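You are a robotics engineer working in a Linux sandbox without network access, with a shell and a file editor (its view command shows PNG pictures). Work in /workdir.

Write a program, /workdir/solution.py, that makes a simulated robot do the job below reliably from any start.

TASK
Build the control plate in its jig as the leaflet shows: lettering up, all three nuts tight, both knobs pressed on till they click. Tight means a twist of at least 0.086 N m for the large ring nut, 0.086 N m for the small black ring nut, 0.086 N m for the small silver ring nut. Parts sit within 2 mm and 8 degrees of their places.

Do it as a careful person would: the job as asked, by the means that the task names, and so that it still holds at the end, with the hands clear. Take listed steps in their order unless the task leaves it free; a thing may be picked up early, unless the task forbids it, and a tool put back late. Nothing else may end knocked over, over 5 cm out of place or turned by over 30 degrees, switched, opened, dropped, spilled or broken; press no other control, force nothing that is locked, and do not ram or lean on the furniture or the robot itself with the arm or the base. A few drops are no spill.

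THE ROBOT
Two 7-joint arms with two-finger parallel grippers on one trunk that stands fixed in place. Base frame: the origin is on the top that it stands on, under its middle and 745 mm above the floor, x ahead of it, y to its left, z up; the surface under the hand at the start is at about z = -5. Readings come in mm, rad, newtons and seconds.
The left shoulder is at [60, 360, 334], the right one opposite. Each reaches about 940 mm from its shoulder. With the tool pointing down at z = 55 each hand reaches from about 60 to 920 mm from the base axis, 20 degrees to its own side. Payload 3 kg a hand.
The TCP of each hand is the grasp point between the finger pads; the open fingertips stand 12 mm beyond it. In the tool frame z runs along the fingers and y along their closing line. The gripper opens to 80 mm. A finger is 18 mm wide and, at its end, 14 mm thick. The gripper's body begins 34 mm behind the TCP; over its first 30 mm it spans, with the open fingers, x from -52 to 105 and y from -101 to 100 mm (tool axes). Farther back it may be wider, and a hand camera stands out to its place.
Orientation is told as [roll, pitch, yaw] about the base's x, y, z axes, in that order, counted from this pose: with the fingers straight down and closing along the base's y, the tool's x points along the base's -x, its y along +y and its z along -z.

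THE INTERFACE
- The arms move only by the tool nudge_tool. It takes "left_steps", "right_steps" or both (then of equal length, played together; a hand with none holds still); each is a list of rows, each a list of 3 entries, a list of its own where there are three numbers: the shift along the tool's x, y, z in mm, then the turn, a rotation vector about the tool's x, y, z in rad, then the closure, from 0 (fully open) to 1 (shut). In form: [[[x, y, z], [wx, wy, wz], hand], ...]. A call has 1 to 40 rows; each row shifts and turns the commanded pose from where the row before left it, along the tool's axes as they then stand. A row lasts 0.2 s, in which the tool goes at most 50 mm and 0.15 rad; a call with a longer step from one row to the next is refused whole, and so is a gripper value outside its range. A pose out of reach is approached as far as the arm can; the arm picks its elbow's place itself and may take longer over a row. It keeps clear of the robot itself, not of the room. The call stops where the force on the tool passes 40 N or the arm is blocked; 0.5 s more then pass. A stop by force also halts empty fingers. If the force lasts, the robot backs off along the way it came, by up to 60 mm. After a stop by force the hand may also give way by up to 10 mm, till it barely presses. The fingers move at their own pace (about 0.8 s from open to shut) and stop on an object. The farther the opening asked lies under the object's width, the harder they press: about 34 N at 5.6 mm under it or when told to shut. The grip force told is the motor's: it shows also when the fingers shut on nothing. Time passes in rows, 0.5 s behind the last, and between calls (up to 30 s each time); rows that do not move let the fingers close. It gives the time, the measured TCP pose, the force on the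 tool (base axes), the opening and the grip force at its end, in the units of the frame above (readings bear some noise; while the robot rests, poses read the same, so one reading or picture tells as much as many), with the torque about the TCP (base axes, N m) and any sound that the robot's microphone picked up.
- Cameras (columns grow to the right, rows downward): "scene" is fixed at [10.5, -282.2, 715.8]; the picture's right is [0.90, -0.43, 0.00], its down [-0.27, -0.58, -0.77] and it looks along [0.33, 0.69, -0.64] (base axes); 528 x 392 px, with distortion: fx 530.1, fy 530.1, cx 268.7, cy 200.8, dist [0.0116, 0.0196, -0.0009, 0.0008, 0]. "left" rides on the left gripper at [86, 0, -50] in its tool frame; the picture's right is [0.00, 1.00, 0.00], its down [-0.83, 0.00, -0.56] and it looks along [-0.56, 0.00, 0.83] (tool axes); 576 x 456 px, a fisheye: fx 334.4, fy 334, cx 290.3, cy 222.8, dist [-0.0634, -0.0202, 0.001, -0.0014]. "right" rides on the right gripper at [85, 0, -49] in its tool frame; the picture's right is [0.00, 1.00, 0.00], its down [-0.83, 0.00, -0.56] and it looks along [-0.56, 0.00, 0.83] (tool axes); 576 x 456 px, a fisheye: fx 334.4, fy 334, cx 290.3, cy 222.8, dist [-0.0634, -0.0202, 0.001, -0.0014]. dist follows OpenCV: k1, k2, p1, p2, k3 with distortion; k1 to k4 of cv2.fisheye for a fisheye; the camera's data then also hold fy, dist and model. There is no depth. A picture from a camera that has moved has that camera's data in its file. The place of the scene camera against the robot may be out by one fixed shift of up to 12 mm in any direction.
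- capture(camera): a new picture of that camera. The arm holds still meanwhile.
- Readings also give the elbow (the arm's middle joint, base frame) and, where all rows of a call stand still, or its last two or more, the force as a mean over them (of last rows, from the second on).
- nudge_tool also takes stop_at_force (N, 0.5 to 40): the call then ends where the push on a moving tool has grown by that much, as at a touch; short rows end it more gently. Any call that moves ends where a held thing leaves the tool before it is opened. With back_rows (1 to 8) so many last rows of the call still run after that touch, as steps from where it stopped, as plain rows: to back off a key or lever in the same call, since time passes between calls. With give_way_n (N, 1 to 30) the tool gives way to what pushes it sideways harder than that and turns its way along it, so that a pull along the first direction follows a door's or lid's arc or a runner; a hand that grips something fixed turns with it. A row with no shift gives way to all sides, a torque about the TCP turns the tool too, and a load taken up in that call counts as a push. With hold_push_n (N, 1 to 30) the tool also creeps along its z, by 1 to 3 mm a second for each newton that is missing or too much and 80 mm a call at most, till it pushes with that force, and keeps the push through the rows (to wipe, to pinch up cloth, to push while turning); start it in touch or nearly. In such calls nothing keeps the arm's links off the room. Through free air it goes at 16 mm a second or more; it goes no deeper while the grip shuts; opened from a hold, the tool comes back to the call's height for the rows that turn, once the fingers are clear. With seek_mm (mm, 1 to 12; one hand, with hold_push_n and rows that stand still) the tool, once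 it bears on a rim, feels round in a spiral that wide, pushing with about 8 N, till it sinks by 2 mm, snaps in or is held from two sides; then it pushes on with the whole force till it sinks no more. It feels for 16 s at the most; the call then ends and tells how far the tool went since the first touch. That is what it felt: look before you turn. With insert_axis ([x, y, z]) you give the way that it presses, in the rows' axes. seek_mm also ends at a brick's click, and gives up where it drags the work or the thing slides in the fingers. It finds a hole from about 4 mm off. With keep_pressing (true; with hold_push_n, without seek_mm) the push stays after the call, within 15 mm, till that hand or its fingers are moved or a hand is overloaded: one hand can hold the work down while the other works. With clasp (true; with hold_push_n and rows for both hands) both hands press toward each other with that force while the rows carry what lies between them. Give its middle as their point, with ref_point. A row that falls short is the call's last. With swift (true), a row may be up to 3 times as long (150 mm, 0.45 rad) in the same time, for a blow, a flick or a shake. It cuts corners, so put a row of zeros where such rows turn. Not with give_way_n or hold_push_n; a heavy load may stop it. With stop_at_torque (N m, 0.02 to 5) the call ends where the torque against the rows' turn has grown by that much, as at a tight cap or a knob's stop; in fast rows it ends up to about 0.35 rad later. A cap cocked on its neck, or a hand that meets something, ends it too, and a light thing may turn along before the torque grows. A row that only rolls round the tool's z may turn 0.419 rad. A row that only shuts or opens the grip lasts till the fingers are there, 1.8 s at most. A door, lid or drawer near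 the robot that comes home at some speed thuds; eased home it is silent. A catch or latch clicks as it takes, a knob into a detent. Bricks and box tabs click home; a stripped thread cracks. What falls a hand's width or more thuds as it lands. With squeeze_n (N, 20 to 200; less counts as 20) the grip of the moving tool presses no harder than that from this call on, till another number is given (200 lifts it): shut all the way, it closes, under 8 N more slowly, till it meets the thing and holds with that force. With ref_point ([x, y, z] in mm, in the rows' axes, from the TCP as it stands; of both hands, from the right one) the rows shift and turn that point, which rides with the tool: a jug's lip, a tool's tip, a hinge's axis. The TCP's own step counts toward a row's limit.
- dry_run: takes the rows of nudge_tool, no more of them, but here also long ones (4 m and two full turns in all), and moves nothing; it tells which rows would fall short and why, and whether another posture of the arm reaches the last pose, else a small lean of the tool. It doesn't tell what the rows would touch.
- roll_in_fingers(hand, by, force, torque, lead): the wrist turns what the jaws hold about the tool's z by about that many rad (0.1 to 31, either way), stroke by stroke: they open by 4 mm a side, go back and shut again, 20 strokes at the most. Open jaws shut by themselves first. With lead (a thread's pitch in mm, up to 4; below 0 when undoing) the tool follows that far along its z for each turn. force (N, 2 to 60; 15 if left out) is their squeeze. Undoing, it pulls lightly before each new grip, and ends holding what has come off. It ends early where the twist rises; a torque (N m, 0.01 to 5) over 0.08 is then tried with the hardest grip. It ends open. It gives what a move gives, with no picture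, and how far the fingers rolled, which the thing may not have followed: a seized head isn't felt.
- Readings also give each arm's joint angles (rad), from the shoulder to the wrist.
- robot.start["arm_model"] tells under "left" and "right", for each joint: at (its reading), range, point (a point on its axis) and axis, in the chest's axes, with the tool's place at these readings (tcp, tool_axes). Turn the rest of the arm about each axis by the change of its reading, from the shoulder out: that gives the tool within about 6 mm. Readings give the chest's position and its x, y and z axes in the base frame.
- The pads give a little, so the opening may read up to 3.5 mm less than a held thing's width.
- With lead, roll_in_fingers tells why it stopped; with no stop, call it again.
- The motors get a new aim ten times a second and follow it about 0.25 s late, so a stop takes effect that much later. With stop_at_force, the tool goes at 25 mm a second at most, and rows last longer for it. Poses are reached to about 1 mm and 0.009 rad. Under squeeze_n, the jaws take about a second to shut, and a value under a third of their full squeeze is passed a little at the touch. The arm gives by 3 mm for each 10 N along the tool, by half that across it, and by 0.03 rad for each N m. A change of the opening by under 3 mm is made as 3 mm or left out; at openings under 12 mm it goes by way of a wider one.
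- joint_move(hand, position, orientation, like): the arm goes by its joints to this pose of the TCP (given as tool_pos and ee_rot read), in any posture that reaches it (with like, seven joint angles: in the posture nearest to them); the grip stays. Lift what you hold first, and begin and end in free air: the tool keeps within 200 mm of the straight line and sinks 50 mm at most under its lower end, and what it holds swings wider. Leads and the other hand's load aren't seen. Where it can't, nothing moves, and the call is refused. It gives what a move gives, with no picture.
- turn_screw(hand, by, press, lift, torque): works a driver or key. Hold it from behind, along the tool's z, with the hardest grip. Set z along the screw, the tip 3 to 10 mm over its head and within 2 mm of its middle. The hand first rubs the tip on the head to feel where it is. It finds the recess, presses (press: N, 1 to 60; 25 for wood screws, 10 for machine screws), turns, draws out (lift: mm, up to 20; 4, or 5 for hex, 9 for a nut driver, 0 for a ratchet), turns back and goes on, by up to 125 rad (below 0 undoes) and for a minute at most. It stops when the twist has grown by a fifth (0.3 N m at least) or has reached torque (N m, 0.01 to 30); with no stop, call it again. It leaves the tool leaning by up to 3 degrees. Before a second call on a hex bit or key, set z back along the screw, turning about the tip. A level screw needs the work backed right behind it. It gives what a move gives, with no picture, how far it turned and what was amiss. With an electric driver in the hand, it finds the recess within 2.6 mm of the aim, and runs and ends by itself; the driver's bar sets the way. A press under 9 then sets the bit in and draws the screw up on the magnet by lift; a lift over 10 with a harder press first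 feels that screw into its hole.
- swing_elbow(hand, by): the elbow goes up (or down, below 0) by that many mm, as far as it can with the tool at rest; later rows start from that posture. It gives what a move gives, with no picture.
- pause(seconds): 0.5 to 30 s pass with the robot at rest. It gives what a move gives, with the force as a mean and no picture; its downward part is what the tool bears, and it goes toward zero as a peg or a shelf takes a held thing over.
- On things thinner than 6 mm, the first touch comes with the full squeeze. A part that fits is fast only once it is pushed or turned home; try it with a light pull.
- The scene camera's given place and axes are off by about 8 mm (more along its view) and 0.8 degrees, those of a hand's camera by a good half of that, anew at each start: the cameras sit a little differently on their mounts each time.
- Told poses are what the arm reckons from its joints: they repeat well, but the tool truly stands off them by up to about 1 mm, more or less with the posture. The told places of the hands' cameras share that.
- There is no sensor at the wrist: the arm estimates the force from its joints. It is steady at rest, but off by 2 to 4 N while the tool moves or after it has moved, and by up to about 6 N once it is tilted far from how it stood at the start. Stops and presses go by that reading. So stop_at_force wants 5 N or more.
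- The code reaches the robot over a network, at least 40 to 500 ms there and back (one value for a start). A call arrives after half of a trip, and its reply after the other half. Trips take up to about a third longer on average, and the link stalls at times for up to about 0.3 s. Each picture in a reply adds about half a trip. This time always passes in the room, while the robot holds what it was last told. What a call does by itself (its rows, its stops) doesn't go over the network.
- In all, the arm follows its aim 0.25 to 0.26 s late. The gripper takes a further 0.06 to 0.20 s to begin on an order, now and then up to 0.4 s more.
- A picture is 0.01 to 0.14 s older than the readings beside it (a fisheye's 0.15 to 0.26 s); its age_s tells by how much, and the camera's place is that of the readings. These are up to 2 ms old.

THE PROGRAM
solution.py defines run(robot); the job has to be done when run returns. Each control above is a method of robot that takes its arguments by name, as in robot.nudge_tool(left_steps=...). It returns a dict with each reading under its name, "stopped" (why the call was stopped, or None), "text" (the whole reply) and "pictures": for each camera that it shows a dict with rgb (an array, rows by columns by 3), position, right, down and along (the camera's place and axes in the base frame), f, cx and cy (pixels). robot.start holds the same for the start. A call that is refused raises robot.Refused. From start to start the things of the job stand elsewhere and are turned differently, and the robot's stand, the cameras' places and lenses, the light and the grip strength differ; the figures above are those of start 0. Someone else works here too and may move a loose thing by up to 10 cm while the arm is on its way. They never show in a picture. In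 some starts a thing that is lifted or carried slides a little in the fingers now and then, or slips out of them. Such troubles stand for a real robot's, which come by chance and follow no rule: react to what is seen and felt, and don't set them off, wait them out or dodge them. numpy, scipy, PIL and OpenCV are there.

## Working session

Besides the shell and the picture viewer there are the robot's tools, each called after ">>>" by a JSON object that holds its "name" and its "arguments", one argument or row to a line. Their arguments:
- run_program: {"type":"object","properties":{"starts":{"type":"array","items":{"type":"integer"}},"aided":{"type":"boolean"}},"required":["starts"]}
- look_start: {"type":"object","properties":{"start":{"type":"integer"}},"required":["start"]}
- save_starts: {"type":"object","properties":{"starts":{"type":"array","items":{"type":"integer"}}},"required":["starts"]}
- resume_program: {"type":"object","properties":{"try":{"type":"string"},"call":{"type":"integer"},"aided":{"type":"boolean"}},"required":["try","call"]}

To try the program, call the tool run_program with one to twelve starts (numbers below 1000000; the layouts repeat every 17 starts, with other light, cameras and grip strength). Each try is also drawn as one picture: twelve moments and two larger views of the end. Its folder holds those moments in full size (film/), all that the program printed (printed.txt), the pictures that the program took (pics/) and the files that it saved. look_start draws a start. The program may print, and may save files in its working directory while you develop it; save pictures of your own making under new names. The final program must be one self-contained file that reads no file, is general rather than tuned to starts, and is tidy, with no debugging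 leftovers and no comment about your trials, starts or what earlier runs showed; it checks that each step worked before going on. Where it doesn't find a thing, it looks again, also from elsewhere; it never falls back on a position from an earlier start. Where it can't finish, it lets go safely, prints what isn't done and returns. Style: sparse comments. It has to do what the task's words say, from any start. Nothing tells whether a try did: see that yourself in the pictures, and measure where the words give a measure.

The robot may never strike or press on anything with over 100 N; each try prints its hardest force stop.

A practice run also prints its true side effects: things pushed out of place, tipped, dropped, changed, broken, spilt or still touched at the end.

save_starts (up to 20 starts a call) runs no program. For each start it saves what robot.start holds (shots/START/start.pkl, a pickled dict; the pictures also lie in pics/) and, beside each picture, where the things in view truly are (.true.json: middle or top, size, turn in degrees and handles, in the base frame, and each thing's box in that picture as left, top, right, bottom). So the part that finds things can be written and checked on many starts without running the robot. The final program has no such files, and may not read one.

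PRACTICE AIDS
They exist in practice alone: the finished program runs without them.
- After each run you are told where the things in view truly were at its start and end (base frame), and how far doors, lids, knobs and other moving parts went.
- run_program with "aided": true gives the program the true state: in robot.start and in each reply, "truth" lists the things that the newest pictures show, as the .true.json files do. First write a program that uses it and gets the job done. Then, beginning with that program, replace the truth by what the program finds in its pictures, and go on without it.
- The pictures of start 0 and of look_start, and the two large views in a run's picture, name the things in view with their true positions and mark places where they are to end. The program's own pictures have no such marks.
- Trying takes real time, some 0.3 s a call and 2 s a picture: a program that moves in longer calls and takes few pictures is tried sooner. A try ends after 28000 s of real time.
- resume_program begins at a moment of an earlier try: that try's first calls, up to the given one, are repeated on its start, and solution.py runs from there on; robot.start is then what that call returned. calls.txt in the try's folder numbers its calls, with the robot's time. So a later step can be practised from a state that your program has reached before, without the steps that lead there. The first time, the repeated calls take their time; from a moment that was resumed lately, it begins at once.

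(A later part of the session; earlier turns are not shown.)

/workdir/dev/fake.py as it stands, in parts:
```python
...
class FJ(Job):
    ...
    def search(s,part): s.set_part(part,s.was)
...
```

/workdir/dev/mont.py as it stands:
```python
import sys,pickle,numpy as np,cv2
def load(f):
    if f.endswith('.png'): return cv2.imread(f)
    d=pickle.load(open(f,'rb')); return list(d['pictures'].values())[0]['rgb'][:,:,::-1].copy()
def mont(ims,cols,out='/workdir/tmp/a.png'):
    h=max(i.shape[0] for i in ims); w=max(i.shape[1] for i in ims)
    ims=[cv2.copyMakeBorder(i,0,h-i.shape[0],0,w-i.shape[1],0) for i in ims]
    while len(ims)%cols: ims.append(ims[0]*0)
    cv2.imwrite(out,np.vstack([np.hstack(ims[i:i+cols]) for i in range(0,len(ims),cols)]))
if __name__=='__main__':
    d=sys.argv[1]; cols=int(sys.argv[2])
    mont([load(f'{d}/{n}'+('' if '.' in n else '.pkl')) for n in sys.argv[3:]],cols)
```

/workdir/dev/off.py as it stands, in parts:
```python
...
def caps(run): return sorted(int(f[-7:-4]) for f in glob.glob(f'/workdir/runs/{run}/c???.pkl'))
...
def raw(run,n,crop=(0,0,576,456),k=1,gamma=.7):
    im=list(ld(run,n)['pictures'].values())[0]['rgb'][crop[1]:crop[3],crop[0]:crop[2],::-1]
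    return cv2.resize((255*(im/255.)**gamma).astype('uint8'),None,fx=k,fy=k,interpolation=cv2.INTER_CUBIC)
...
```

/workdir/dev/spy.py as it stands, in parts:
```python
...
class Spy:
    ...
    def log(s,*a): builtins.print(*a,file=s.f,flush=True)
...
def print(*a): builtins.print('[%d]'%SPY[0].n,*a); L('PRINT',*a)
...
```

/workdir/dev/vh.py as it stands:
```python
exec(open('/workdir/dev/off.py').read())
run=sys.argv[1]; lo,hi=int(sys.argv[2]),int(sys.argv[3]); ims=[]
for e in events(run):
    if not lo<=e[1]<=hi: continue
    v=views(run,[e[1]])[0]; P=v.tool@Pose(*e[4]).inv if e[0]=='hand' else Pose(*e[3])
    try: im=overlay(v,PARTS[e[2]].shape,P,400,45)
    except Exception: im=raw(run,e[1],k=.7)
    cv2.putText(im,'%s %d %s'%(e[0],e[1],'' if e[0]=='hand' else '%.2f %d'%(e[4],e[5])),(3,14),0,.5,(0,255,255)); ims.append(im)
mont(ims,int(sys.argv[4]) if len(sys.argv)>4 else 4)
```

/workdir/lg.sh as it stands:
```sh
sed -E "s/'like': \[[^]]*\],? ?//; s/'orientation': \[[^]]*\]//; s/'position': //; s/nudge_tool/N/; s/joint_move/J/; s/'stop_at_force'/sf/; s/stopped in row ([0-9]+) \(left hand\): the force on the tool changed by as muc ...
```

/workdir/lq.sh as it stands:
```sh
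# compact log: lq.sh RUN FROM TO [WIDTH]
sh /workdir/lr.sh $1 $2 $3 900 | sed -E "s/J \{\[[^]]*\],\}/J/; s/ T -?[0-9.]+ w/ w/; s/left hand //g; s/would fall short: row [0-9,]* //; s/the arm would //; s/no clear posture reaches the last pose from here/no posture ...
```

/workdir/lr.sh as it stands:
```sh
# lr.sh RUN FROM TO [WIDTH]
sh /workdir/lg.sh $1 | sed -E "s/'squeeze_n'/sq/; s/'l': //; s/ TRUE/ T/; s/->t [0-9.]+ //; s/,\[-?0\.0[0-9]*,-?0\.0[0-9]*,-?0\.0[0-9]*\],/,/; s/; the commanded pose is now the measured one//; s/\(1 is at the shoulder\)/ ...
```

```bash
cd /workdir && cat > dev/rl.py <<'E'
import re,glob,numpy as np
rows=[]
for f in sorted(glob.glob('/workdir/runs/*/log.txt')):
    prev=None
    for l in open(f,errors='ignore'):
        m=re.search(r"->t ([\d.]+) p (\[[^]]*\]) (\[[^]]*\]).* q (\[[^]]*\])",l)
        if not m: continue
        cur=(float(m[1]),np.array(eval(m[2])),eval(m[3])[2],np.array(eval(m[4])))
        if 'roll_in_fingers' in l and prev:
            by=float(re.search(r"'by': ([-\d.]+)",l)[1]); r=re.search(r"rolled: ([-\d.]+) strokes: (\d+)(.*)",l)
            d=(prev[2]-cur[2]+1.5)%(2*np.pi)-1.5
            rows.append((by,f.split('/')[-2],l.split()[0],'by %.1f q7 %.2f->%.2f dyaw %.2f rolled %s n %s dt %.0f dp %s %s'%(by,prev[3][6],cur[3][6],d,r[1],r[2],cur[0]-prev[0],(cur[1]-prev[1]).round(1),r[3][:40])))
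        prev=cur
import sys
for r in rows:
    if r[1][:3]>='027' and 'twist' not in r[3]: print(*r[1:])
E
python3 dev/rl.py | cut -c1-150 | head -90
```

```text
027_start17 275 by 16.0 q7 -3.31->-1.35 dyaw 3.44 rolled 16.005 n 7 dt 66 dp [-0.2  0.3 -1.9] 
027_start17 287 by 16.0 q7 -1.45->-1.70 dyaw 0.31 rolled 16.005 n 7 dt 61 dp [-0.5 -1.4 -1.6] 
027_start17 349 by 16.0 q7 -2.85->-3.16 dyaw 0.29 rolled 16.005 n 6 dt 58 dp [ 0.   0.  -2.7] 
027_start17 365 by 16.0 q7 -1.60->-1.53 dyaw 0.29 rolled 16.005 n 7 dt 59 dp [-0.1 -0.3 -0.9] 
027_start17 427 by 16.0 q7 -1.02->-1.30 dyaw -0.49 rolled 5.76 n 3 dt 25 dp [19.3 -2.5  5. ] 
027_start17 443 by 16.0 q7 -2.79->-3.66 dyaw 0.89 rolled 12.392 n 8 dt 66 dp [ 0.6  0.2 -1.4] 
027_start18 221 by 16.0 q7 -1.76->-2.92 dyaw 1.23 rolled 12.741 n 8 dt 66 dp [ 0.1 -0.2 -2.2] 
027_start18 235 by 16.0 q7 -0.34->-2.79 dyaw 3.34 rolled 12.741 n 8 dt 59 dp [ 0.8 -0.7 -0.8] 
027_start21 235 by 16.0 q7 -3.58->-3.21 dyaw -0.34 rolled 15.359 n 6 dt 58 dp [-0.6 -0.2 -2. ] 
027_start21 250 by 16.0 q7 0.33->-2.50 dyaw 3.44 rolled 16.005 n 6 dt 52 dp [-0.3 -0.4 -1.4] 
027_start21 324 by 16.0 q7 -3.09->-3.27 dyaw 0.19 rolled 15.882 n 6 dt 59 dp [ 0.6  0.5 -0.4] 
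027_start21 339 by 16.0 q7 -1.77->-1.68 dyaw 0.29 rolled 16.005 n 7 dt 60 dp [-0.3 -0.6 -2.3] 
027_start21 402 by 16.0 q7 -2.64->-2.93 dyaw 0.29 rolled 16.005 n 6 dt 58 dp [-0.2 -0.3 -1.5] 
027_start21 417 by 16.0 q7 -1.33->-1.33 dyaw 0.30 rolled 16.005 n 7 dt 60 dp [-0.1 -1.  -1.6] 
027_start25 310 by 16.0 q7 -0.02->-3.13 dyaw 3.44 rolled 16.005 n 6 dt 50 dp [ 1.2 -0.1 -1.2] 
027_start25 324 by 16.0 q7 1.77->-1.18 dyaw 3.44 rolled 16.005 n 6 dt 51 dp [ 0.6  0.1 -0.7] 
027_start26 225 by 16.0 q7 -2.61->-1.16 dyaw 3.68 rolled 0.524 n 1 dt 9 dp [19.7 -1.4  4.7] 
027_start26 240 by 16.0 q7 -2.44->-2.25 dyaw -1.02 rolled 7.33 n 5 dt 46 dp [22.7 -6.3  5.2] 
027_start26 256 by 16.0 q7 -3.22->-3.65 dyaw 0.36 rolled 8.727 n 6 dt 62 dp [-5.8  0.8  2.8] 
027_start26 270 by 16.0 q7 1.20->-1.23 dyaw 2.28 rolled 5.411 n 2 dt 24 dp [14.1 -1.2  0.7]  stopped: the grip shut on nothing
027_start26 332 by 16.0 q7 -0.58->-1.01 dyaw 0.29 rolled 16.005 n 7 dt 60 dp [-0.9  0.1 -1.1] 
027_start26 344 by 16.0 q7 -0.96->-1.09 dyaw 0.30 rolled 16.005 n 7 dt 60 dp [-0.1 -0.8 -1.4] 
027_start26 405 by 16.0 q7 -2.81->-3.12 dyaw 0.30 rolled 16.005 n 6 dt 58 dp [-0.3 -0.5 -1.8] 
027_start26 419 by 16.0 q7 0.39->-2.98 dyaw 3.44 rolled 16.005 n 6 dt 51 dp [-0.8 -0.3 -2.4] 
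030_start14 374 by 16.0 q7 -0.40->-1.78 dyaw 1.20 rolled 3.316 n 2 dt 13 dp [31.   6.2  6. ] 
030_start14 424 by 16.0 q7 -0.41->-1.36 dyaw 0.55 rolled 3.665 n 2 dt 13 dp [72.4 10.1 17. ] 
030_start14 446 by 16.0 q7 -0.36->-1.37 dyaw 0.55 rolled 3.665 n 2 dt 13 dp [73.2 13.2 17.2] 
030_start14 468 by 16.0 q7 -0.36->-1.38 dyaw 0.58 rolled 3.665 n 2 dt 13 dp [68.4 10.1 15.1] 
030_start14 491 by 16.0 q7 -0.46->-1.38 dyaw 0.54 rolled 3.665 n 2 dt 13 dp [77.1  9.1 17.9] 
030_start14 514 by 16.0 q7 -0.46->-1.24 dyaw 0.40 rolled 3.491 n 2 dt 12 dp [70.7 12.4 16. ] 
030_start14 536 by 16.0 q7 -0.36->-1.32 dyaw 0.48 rolled 3.491 n 2 dt 13 dp [74.2 10.7 18.2] 
030_start14 557 by 16.0 q7 -0.43->-1.37 dyaw 0.54 rolled 3.491 n 2 dt 13 dp [69.4 11.8 16.5] 
030_start14 578 by 16.0 q7 -0.36->-1.22 dyaw 0.35 rolled 3.491 n 2 dt 13 dp [75.4 11.7 17.4] 
030_start14 599 by 16.0 q7 -0.44->-1.53 dyaw 0.67 rolled 3.491 n 2 dt 13 dp [76.6 15.  19.1] 
030_start15 368 by 16.0 q7 1.47->-1.22 dyaw 3.44 rolled 16.005 n 6 dt 51 dp [ 0.  -0.3 -0.3] 
030_start15 396 by 16.0 q7 1.79->-1.19 dyaw 3.44 rolled 16.005 n 6 dt 52 dp [ 0.4 -1.  -0.5] 
030_start15 803 by 16.0 q7 -0.17->-1.58 dyaw 1.22 rolled 3.316 n 2 dt 12 dp [41.8  8.3  7.9] 
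030_start15 827 by 16.0 q7 -0.09->-1.55 dyaw 1.25 rolled 3.316 n 2 dt 12 dp [33.2 10.8  7.4] 
030_start18 451 by 16.0 q7 -0.29->-2.02 dyaw 1.56 rolled 3.316 n 2 dt 12 dp [29.2  3.9  3.9] 
030_start18 476 by 16.0 q7 -0.26->-1.42 dyaw 0.77 rolled 3.491 n 2 dt 12 dp [61.8 22.8 16.6] 
030_start24 585 by 16.0 q7 1.97->-0.63 dyaw 3.44 rolled 16.005 n 6 dt 51 dp [-0.2 -0.1  1.8] 
030_start24 614 by 16.0 q7 2.09->-0.58 dyaw 3.44 rolled 16.005 n 6 dt 52 dp [-0.6 -0.2  3.5] 
030_start24 752 by 16.0 q7 -0.26->-1.35 dyaw 1.59 rolled 8.901 n 9 dt 61 dp [-0.7 -0.4 -0.8] 
030_start25 509 by 16.0 q7 -0.30->-1.18 dyaw 0.54 rolled 3.665 n 2 dt 14 dp [27.3 19.5  7.5] 
030_start25 526 by 16.0 q7 -0.33->-1.16 dyaw 0.54 rolled 3.665 n 2 dt 13 dp [23.3 12.2  4.7] 
030_start25 543 by 16.0 q7 -0.34->-1.17 dyaw 0.55 rolled 3.665 n 2 dt 13 dp [24.  12.   4.9] 
030_start25 560 by 16.0 q7 -0.38->-1.20 dyaw 0.54 rolled 3.665 n 2 dt 13 dp [31.  15.   6.8] 
030_start25 578 by 16.0 q7 -0.32->-1.20 dyaw 0.55 rolled 3.665 n 2 dt 13 dp [30.4 16.2  6.6] 
030_start25 594 by 16.0 q7 -0.37->-1.26 dyaw 0.56 rolled 3.665 n 2 dt 14 dp [30.9 19.9  7.2] 
030_start25 610 by 15.5 q7 -0.36->-1.19 dyaw 0.54 rolled 3.665 n 2 dt 13 dp [27.1 14.9  5.7] 
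030_start25 730 by 16.0 q7 -0.30->-1.19 dyaw 0.54 rolled 3.665 n 2 dt 13 dp [35.8  7.6  6.9] 
030_start25 743 by 16.0 q7 -0.36->-1.19 dyaw 0.54 rolled 3.665 n 2 dt 13 dp [34.5  9.7  6.7] 
030_start25 754 by 16.0 q7 -0.38->-1.24 dyaw 0.56 rolled 3.665 n 2 dt 14 dp [35.9 11.6  7.2] 
030_start25 765 by 16.0 q7 -0.42->-1.22 dyaw 0.54 rolled 3.665 n 2 dt 13 dp [38.5  9.5  7.7] 
030_start25 776 by 16.0 q7 -0.42->-1.20 dyaw 0.52 rolled 3.665 n 2 dt 13 dp [38.7  7.9  7.3] 
030_start25 787 by 16.0 q7 -0.45->-1.23 dyaw 0.55 rolled 3.665 n 2 dt 13 dp [39.4 10.6  7.8] 
030_start25 800 by 16.0 q7 -0.46->-1.23 dyaw 0.54 rolled 3.665 n 2 dt 13 dp [37.9  8.7  7.4] 
030_start25 813 by 12.3 q7 -0.44->-1.22 dyaw 0.54 rolled 3.665 n 2 dt 13 dp [38.9  9.   7.5] 
030_start25 917 by 16.0 q7 -0.52->-1.21 dyaw 0.55 rolled 3.665 n 2 dt 14 dp [25.1 -0.3  5.6] 
030_start25 930 by 16.0 q7 -0.42->-1.20 dyaw 0.54 rolled 3.665 n 2 dt 13 dp [21.3  2.6  4.2] 
030_start25 941 by 16.0 q7 -0.35->-1.21 dyaw 0.54 rolled 3.665 n 2 dt 13 dp [22.1  1.5  4.4] 
030_start25 954 by 16.0 q7 -0.45->-1.21 dyaw 0.54 rolled 3.665 n 2 dt 13 dp [24.4  1.9  5.4] 
030_start25 964 by 16.0 q7 -0.46->-1.20 dyaw 0.54 rolled 3.665 n 2 dt 13 dp [23.7 -0.7  5. ] 
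030_start25 976 by 16.0 q7 -0.45->-1.24 dyaw 0.54 rolled 3.665 n 2 dt 14 dp [29.1  0.4  6. ] 
030_start25 989 by 16.0 q7 -0.50->-1.24 dyaw 0.53 rolled 3.665 n 2 dt 15 dp [29.1  1.7  7.3] 
030_start25 1000 by 12.1 q7 -0.44->-1.22 dyaw 0.54 rolled 3.665 n 2 dt 13 dp [23.9  3.2  4.9] 
```

```bash
cd /workdir && sh lq.sh 030_start15 10 170 230 | grep -aE "##|TOUCH|seek" | cut -c1-200; sh lg.sh 030_start15 | grep -a "seen blue" | sed 's/.*TRUE//' | head -12
```

```text
   ## cal [0.98 0.97 0.99 0.98 0.96] [-0.8 -2.1 -0.8] [0.005 0.    0.004]
   ## seen blue pot c22 0.68 [192.8 416.8  12.9] yaw 110.0 tilt 0.0
   ## seen green pot c29 0.74 [398.  430.   -0.5] yaw 10.3 tilt 0.0
   ## PLAN toggle switch cost 6.2 w 13.0 dare 0 [ 0.  0. 28.] (216 616 41 y90 l-0) (266 423 51 y90 l-0) True [-52.   0.  10.] tilt 0
   ## seen toggle switch c35 0.8 [217.5 617.8  13.5] yaw -89.5 tilt 0.0
   ## in hand toggle switch [-0.7,-0.0,0.3,-0.1,-0.0,0.2] [(0.43),(0.67),(0.54),(0.47)]
   ## jig [-0.7,0.8,0.2,0.0,0.0,-0.1] 0.89
57 N {sf: 6,(15,[-0.0,0.2,16.9],1.0)} p [266.5,424.7,50.7] [0.002,-0.003,1.559] F [0.4,1.0,0.8] w 12.4 19.8 q [-0.8,0.23,0.83,2.92,1.96,-0.18,-0.39] TOUCH 14
   ## put toggle switch [-0.1,0.0,0.5,-0.2,0.0,0.0]
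   ## jig [-0.8,0.9,0.1,0.0,0.0,-0.1] 0.91
   ## over_seat toggle switch score 0.65 proud 0.6
   ## seen toggle switch c61 0.65 [266.5 424.   23.8] yaw -90.7 tilt 0.2
   ## BUILT toggle switch
   ## PLAN blue pot cost 7.4 w 7.8 dare 0 [ 1. -3. 40.] (196 419 53 y35 l50) (269 609 54 y-45 l50) False [-240.    0.    0.] tilt 0
   ## seen blue pot c70 0.65 [192.6 417.1  12.8] yaw -77.9 tilt 0.0
   ## PRINT Trying again: the blue pot is not where it was.
   ## PLAN blue pot cost 9.8 w 7.8 dare 0 [-1.  2. 41.] (194 418 54 y-138 l-40) (267 372 64 y-150 l-40) True [ 0.  0. 10.] tilt 0
   ## seen blue pot c79 0.52 [189.2 414.1  13.4] yaw 20.5 tilt 0.0
   ## PRINT Trying again: the blue pot is not where it was.
   ## PLAN blue pot cost 10.4 w 7.8 dare 0 [ 3.  2. 40.] (191 417 54 y50 l50) (267 368 64 y-60 l50) True [ 0.  0. 10.] tilt 0
   ## seen blue pot c88 0.69 [193.  417.2  13.4] yaw -86.5 tilt 0.0
   ## PRINT Trying again: the blue pot is not where it was.
   ## PLAN blue pot cost 9.0 w 7.8 dare 0 [-2.  3. 40.] (196 419 54 y33 l50) (268 373 64 y30 l50) True [ 0.  0. 10.] tilt 0
   ## seen blue pot c94 0.67 [192.9 417.   13.4] yaw -82.3 tilt 0.0
   ## in hand blue pot [0.6,-0.8,-0.8,-7.4,2.8,6.1] [(0.54),(0.55),(0.51),(0.72)]
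   ## jig [-0.4,0.5,0.1,-0.0,0.0,-0.0] 0.96
114 N {sf: 6,(15,[-13.6,-0.1,10.5],1.0)} p [269.3,373.4,72.9] [0.007,0.918,0.36] F [1.8,2.1,0.1] w 6.7 27.4 q [-0.88,0.29,0.65,2.7,-0.03,1.13,0.21] TOUCH 8
   ## in hand blue pot [0.1,0.6,0.2,-0.0,-0.0,0.0] [(0.48),(0.53),(0.53),(0.54)]
   ## jig [-0.1,0.3,0.3,-0.0,0.0,0.0] 0.96
121 N {sf: 6,(15,[-13.7,0.2,10.3],1.0)} p [268.6,372.6,72.5] [-0.012,0.923,0.337] F [1.3,1.9,0.2] w 6.7 27.8 q [-0.88,0.29,0.65,2.7,-0.03,1.13,0.2] TOUCH 8
122 N {'hold_push_n': 8,'seek_mm': 2,'insert_axis': [-0.797,0.007,0.603],(3,[0,0,0],[0,0,0],1.0)} p [267.9,370.3,72.0] [0.0,0.928,0.349] F [3.4,4.1,4.8] w 6.7 27.2 q [-0.83,0.28,0.6,2.69,-0.01,1.13,0.
   ## in hand blue pot [0.2,0.1,0.2,-0.1,0.0,0.0] [(0.56),(0.5),(0.5),(0.47)]
   ## jig [-0.7,0.3,0.1,0.0,0.0,-0.0] 0.96
129 N {sf: 6,(14,[-13.1,-0.0,10.0],1.0)} p [268.4,373.7,72.0] [0.003,0.921,0.353] F [2.8,2.9,0.7] w 6.7 27.3 q [-0.83,0.28,0.6,2.7,-0.02,1.13,0.19] TOUCH 7
130 N {'hold_push_n': 8,'seek_mm': 2,'insert_axis': [-0.796,-0.002,0.605],(3,[0,0,0],[0,0,0],1.0)} p [267.0,374.9,72.2] [0.002,0.922,0.335] F [-0.4,0.5,11.2] w 6.7 27.8 q [-0.78,0.27,0.55,2.7,-0.01,1.
   ## in hand blue pot [-0.1,0.2,-0.1,-0.0,0.0,0.0] [(0.56),(0.46),(0.43),(0.51)]
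   ## jig [-0.7,0.1,0.1,-0.0,0.0,-0.0] 0.96
137 N {sf: 6,(15,[-13.5,-0.1,10.7],1.0)} p [269.1,373.7,72.0] [0.0,0.927,0.345] F [0.5,2.1,0.6] w 6.7 27.2 q [-0.77,0.27,0.55,2.69,-0.0,1.14,0.18] TOUCH 8
138 N {'hold_push_n': 8,'seek_mm': 2,'insert_axis': [-0.8,-0.0,0.6],(3,[0,0,0],[0,0,0],1.0)} p [267.1,372.8,71.5] [-0.007,0.918,0.316] F [2.2,4.4,3.9] w 6.7 27.4 q [-0.72,0.26,0.52,2.7,0.0,1.13,0.16] 
153 N {sf: 7,(39,[-36.8,0.1,27.6],1.0)} p [211.3,511.6,54.3] [0.003,0.927,0.368] F [1.9,3.0,0.1] w 6.7 27.3 q [-0.95,0.31,0.29,2.66,-0.33,1.12,0.03] TOUCH 34
   ## PRINT Trying again: the blue pot does not go into its place.
   ## seen blue pot c167 0.76 [216.3 515.   13.2] yaw 41.2 tilt 0.1
   ## PLAN blue pot cost 6.9 w 7.8 dare 0 [ 0.  0. 38.] (216 515 51 y-4 l0) (265 371 61 y-135 l0) True [ 0.  0. 10.] tilt 0
 [195.0,415.0,36.0] y52.0 t0 [14.0,58.0]
 [195.0,415.0,36.0] y52.0 t0 [14.0,58.0]
 [195.0,415.0,36.0] y52.0 t0 [14.0,58.0]
 [195.0,415.0,36.0] y52.0 t0 [14.0,58.0]
 [195.0,415.0,36.0] y52.0 t0 [14.0,58.0]
 [218.0,511.0,36.0] y41.0 t0 [14.0,58.0]
 [218.0,511.0,36.0] y41.0 t0 [14.0,58.0]
 [262.0,371.0,46.0] y-91.0 t0 [24.0,68.0]
```

```bash
cd /workdir && python3 dev/vh.py 030_start15 14 160 4
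```

```text
(no output)
```

View /workdir/tmp/a.png

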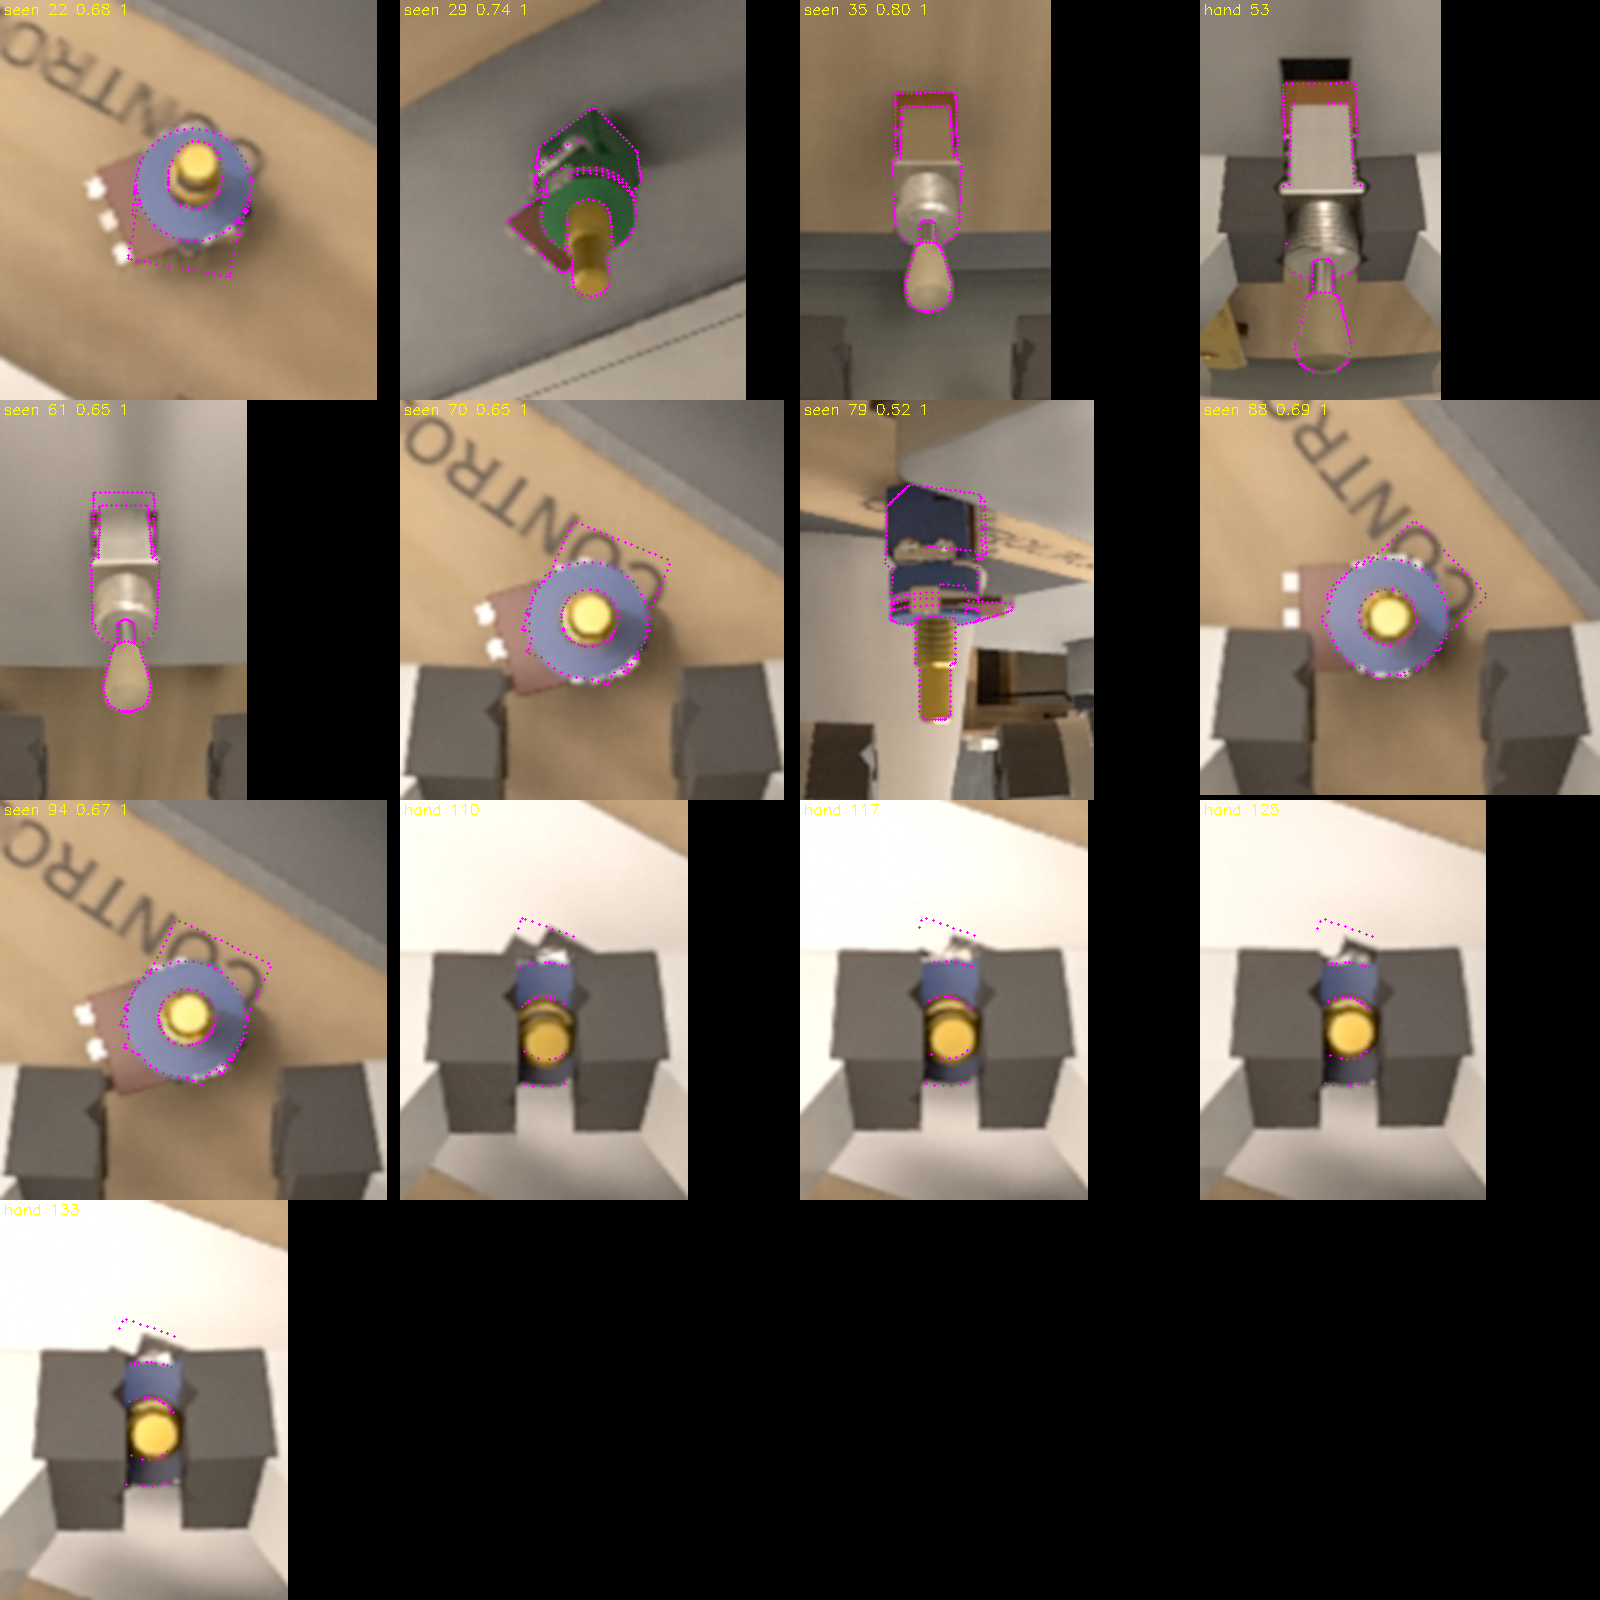

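```bash
cd /workdir && sh lq.sh 030_start22 104 120 210 | cut -c1-210; echo; sh lq.sh 030_start22 165 250 200 | grep -avE "^[0-9]+ J" | cut -c1-200
```

```text
104 N {sf: 12,(3,[6.1,-0.0,-8.9],0.25)} p [273.4,460.1,104.5] [-0.002,0.6,0.525] F [-1.0,0.4,-2.9] w 59.8 0.0 q [-0.65,-0.06,0.19,2.83,0.06,0.96,0.02]
105 N {sq: 200,(2,[0,0,0],[0,0,0],0.62)} p [273.4,460.1,104.4] [-0.002,0.6,0.525] F [-1.0,0.3,-2.8] w 31.1 0.1 q [-0.65,-0.05,0.19,2.83,0.06,0.97,0.02]
106 J p [418.9,355.8,125.6] [0.513,0.064,-0.323] F [1.2,0.1,-1.3] w 31.1 0.1 q [0.45,-0.07,-0.33,2.79,-1.02,0.64,0.69]
107 J p [392.7,205.4,130.4] [0.028,-0.38,-0.368] F [0.4,-0.4,0.2] w 31.1 0.1 q [1.08,-0.02,-0.91,2.77,-1.81,-0.03,1.62]
108 J p [315.1,275.9,102.7] [0.002,-0.173,-0.461] F [2.5,0.6,-0.7] w 31.1 0.2 q [1.61,0.14,-1.6,2.84,-2.18,-0.26,1.78]
109 J p [315.1,276.2,102.7] [0.002,-0.174,-0.459] F [0.9,-0.5,-2.1] w 31.1 0.0 q [1.55,0.11,-1.52,2.81,-2.29,-0.24,1.9]
110 J p [315.2,276.1,102.7] [0.003,-0.173,-0.461] F [0.9,-0.6,-2.2] w 31.1 0.1 q [1.55,0.12,-1.52,2.81,-2.29,-0.24,1.9]
112 N {sf: 12,(2,[1.3,-0.1,7.1],0.62)} p [315.1,275.7,95.7] [0.003,-0.173,-0.461] F [-1.5,0.3,-0.8] w 31.1 0.0 q [1.39,0.11,-1.38,2.84,-2.17,-0.22,1.76]
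113 J p [315.0,275.8,95.8] [0.003,-0.173,-0.461] F [-1.5,0.3,-0.8] w 31.1 0.1 q [1.39,0.11,-1.38,2.84,-2.18,-0.22,1.76]
114 J p [315.0,276.0,95.7] [0.003,-0.173,-0.459] F [-0.1,-0.9,-1.2] w 31.1 0.1 q [1.19,0.09,-1.14,2.8,-2.35,-0.21,1.96]
116 N {sf: 12,(2,[1.3,-0.1,7.3],0.62)} p [315.1,275.3,88.5] [0.003,-0.173,-0.461] F [-0.4,0.1,-0.4] w 31.1 0.0 q [0.99,0.09,-0.99,2.84,-2.16,-0.17,1.72]
117 J p [315.0,275.2,88.7] [0.003,-0.173,-0.461] F [-0.4,0.0,-0.5] w 31.1 0.0 q [0.99,0.08,-0.99,2.84,-2.16,-0.17,1.72]
118 J p [315.0,275.2,88.7] [0.003,-0.173,-0.461] F [-0.4,0.1,-0.4] w 31.1 0.1 q [0.99,0.08,-0.99,2.84,-2.16,-0.17,1.72]
119 J p [315.0,275.2,88.7] [0.003,-0.173,-0.461] F [-0.4,0.2,-0.5] w 31.1 0.1 q [0.99,0.08,-0.99,2.84,-2.16,-0.17,1.72]
   ## PRINT Trying again: a straight move is out of reach.
   ## PLAN blue pot cost 6.7 w 17.6 dare 0 [ 0.  0. 28.] (321 272 38 y-26 l0) (242 381 47 y-173 l0) True [ 0.  0. 10.] tilt 0
120 J p [315.0,275.2,88.7] [0.003,-0.173,-0.461] F [-0.4,0.2,-0.5] w 31.1 0.1 q [0.99,0.08,-0.99,2.84,-2.16,-0.17,1.72]

166 N {sf: 12,(9,[29.7,-0.1,-14.0],0.62)} p [271.9,384.0,102.3] [0.0,0.0,-3.026] F [0.7,-0.5,-1.8] w 31.1 0.0 q [1.03,0.12,-1.27,2.78,-2.79,-0.35,-0.45]
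167 N {sq: 200,(2,[0,0,0],[0,0,0],0.74)} p [271.9,383.9,102.2] [0.0,0.0,-3.026] F [0.8,-0.4,-1.7] w 21.0 0.1 q [1.03,0.12,-1.27,2.78,-2.79,-0.34,-0.45]
173 N {sf: 12,(17,[0.0,0.1,67.7],0.74)} p [378.4,565.5,32.9] [-0.002,0.0,-0.003] F [1.4,-2.2,-2.6] w 21.0 0.0 q [-0.16,0.31,-0.27,2.71,0.6,0.15,-1.02]
   ## seen green pot c174 0.66 [342.7 564.5   5.3] yaw -156.4 tilt 90.0
176 N {sf: 12,(1,[0.1,-1.4,-0.8],0.74)} p [378.8,563.7,34.3] [0.005,-0.004,-0.014] F [1.4,-3.0,-2.7] w 21.0 0.1 q [-0.16,0.31,-0.27,2.72,0.6,0.14,-1.03]
178 N {sf: 7,(20,[0.1,0.0,23.0],0.74)} p [379.0,564.4,12.2] [-0.002,0.0,-0.014] F [1.1,-0.1,-0.1] w 21.0 0.0 q [-0.26,0.39,-0.15,2.68,0.68,0.1,-1.1]
179 N {sq: 25,(2,[0,0,0],[0,0,0],1.0)} p [378.8,564.1,12.2] [-0.002,0.0,-0.014] F [1.6,0.4,0.4] w 6.6 23.3 q [-0.26,0.39,-0.15,2.68,0.68,0.09,-1.1]
181 N {sf: 12,(4,[0.0,-0.0,-14.0],1.0)} p [379.1,563.9,26.9] [-0.002,-0.002,-0.014] F [-0.1,-1.3,-2.1] w 6.6 23.5 q [-0.2,0.34,-0.23,2.71,0.62,0.13,-1.05]
183 N {sf: 12,(2,[-0.0,-0.0,-7.0],1.0)} p [378.6,563.9,33.3] [-0.002,0.0,-0.012] F [-0.7,-0.5,-1.4] w 6.6 23.4 q [-0.17,0.31,-0.26,2.72,0.59,0.15,-1.02]
187 N {sf: 12,(11,[38.2,0.2,-14.0],[-0.0,0.001,0.102],1.0)} p [340.7,567.0,47.7] [0.0,-0.006,-0.112] F [0.1,0.1,-0.6] w 6.6 23.5 q [0.05,0.25,-0.49,2.8,0.78,0.17,-1.32]
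193 N {sf: 12,(10,[37.0,-3.5,0.1],1.0)} p [303.2,569.0,47.1] [-0.002,0.0,-0.211] F [1.8,-1.5,-3.0] w 6.6 23.1 q [0.56,0.38,-0.96,2.81,1.26,0.33,-1.82]
196 N {sf: 12,(10,[36.2,-6.8,-0.2],1.0)} p [281.7,570.9,47.4] [0.0,-0.004,-0.269] F [2.1,-1.4,-1.1] w 0.3 0.0 q [0.67,0.44,-1.08,2.84,1.38,0.39,-1.99] stopped in row 6 (left hand): the held thing left
197 N {sq: 25,(2,[0,0,0],[0,0,0],1.0)} p [281.8,570.8,47.4] [-0.001,-0.002,-0.269] F [2.2,-1.4,-1.0] w 0.3 0.0 q [0.67,0.44,-1.07,2.84,1.38,0.39,-1.99]
198 N {sq: 200,(2,[0,0,0],[0,0,0],0.83)} p [281.8,570.9,47.3] [-0.001,-0.002,-0.269] F [2.2,-1.5,-1.1] w 13.6 0.1 q [0.67,0.44,-1.07,2.84,1.38,0.39,-1.99]
200 N {sf: 12,(8,[0.0,0.0,-30.0],0.83)} p [281.8,570.7,77.6] [-0.001,-0.002,-0.269] F [-0.8,-2.0,0.3] w 13.6 0.1 q [0.96,0.36,-1.42,2.9,1.13,0.4,-1.8]
   ## PRINT Trying again: a part slipped in the fingers.
202 N {sf: 12,(7,[-0.1,-0.0,-24.1],0.83)} p [281.7,570.3,101.7] [-0.001,-0.002,-0.269] F [1.4,-1.9,-1.5] w 13.6 0.0 q [1.23,0.46,-1.69,2.93,1.07,0.52,-1.75]
203 N {sq: 200,(2,[0,0,0],[0,0,0],0.0)} p [281.5,570.4,101.6] [-0.001,-0.002,-0.269] F [1.6,-1.8,-1.3] w 79.8 0.1 q [1.23,0.46,-1.68,2.93,1.08,0.52,-1.75]
206 N {sq: 200,(2,[0,0,0],[0,0,0],0.25)} p [324.0,570.6,171.3] [0.004,0.347,0.002] F [2.2,-0.1,-2.5] w 59.8 0.0 q [1.55,0.35,-2.09,2.72,0.14,0.9,-0.71]
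212 N {sf: 12,(8,[-16.7,-0.0,24.1],0.25)} p [220.9,290.4,75.7] [0.002,0.601,-0.522] F [1.7,-1.6,-1.0] w 59.8 0.1 q [-0.86,-0.48,1.58,2.97,0.63,0.95,-0.52]
   ## NOTSEEN green pot c213 0.31 [160.8 330.6   9.2] yaw 11.1 tilt 0.0
215 N {sf: 12,(8,[16.4,0.0,-24.0],0.25)} p [220.8,290.2,104.7] [0.002,0.599,-0.522] F [1.7,-1.2,-2.0] w 59.8 0.1 q [-0.65,-0.59,1.37,2.98,0.63,1.1,-0.55]
218 N {sf: 12,(5,[-14.0,-0.0,12.1],0.25)} p [242.4,367.9,89.5] [-0.005,0.852,0.517] F [-2.0,-2.5,-2.7] w 59.8 0.0 q [-0.88,0.06,0.63,2.85,0.2,1.08,0.11]
   ## resolve [213,219] 0.14 [101.4 275.5  69.5] tilt 20
   ## NOTSEEN green pot c213 0.28 [160.7 330.5   8.6] yaw 10.2 tilt 0.1
221 N {sf: 12,(5,[14.2,-0.0,-12.4],0.25)} p [242.4,367.8,108.9] [-0.005,0.85,0.517] F [-0.4,-0.6,-2.5] w 59.8 0.1 q [-0.87,-0.03,0.64,2.86,0.25,1.15,0.07]
222 N {sq: 200,(2,[0,0,0],[0,0,0],0.0)} p [242.4,367.8,108.8] [-0.005,0.85,0.517] F [-0.5,-0.6,-2.6] w 79.8 0.1 q [-0.87,-0.03,0.64,2.86,0.25,1.15,0.08]
229 N {sq: 200,(2,[0,0,0],[0,0,0],0.25)} p [330.3,169.8,340.3] [-0.001,0.403,0.0] F [2.4,-1.8,-2.5] w 59.8 0.1 q [0.06,-0.49,0.39,2.46,0.32,1.53,0.3]
233 N {sf: 12,(3,[-5.0,-0.0,7.1],0.25)} p [281.7,605.3,95.2] [0.002,0.598,-1.045] F [2.5,-2.9,-2.5] w 59.8 0.0 q [-0.21,-0.01,-0.49,2.84,-1.3,0.62,-0.53]
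   ## NOTSEEN green pot c234 0.34 [245.8 680.2  31.6] yaw 3.6 tilt 90.0
   ## resolve [234,237] 0.35 [258.2 685.9   5.9] tilt 127
   ## NOTSEEN green pot c234 0.3 [258.2 685.9   5.9] yaw 49.2 tilt 126.6
238 N {sq: 200,(2,[0,0,0],[0,0,0],0.0)} p [246.2,627.3,166.1] [0.0,-0.148,1.571] F [1.4,-1.3,1.0] w 79.8 0.0 q [-0.5,-0.43,-0.58,2.99,-0.7,0.48,1.13]
   ## PRINT Stopped: the green pot is nowhere to be seen. Not fitted: green pot,plate,large nut,black nut,silver nut,black knob,cream knob.
   ## PRINT real 558 s
```

```bash
cd /workdir && python3 - <<'E'
exec(open('dev/off.py').read())
r='030_start22'; c=[n for n in caps(r) if n>=160]; print(c)
ims=[]
for n in c[:16]:
    im=raw(r,n,k=.68); cv2.putText(im,str(n),(3,14),0,.5,(0,255,255)); ims.append(im)
mont(ims,4)
E
```

```text
[161, 174, 205, 213, 219, 224, 226, 228, 234, 237, 241, 243]
```

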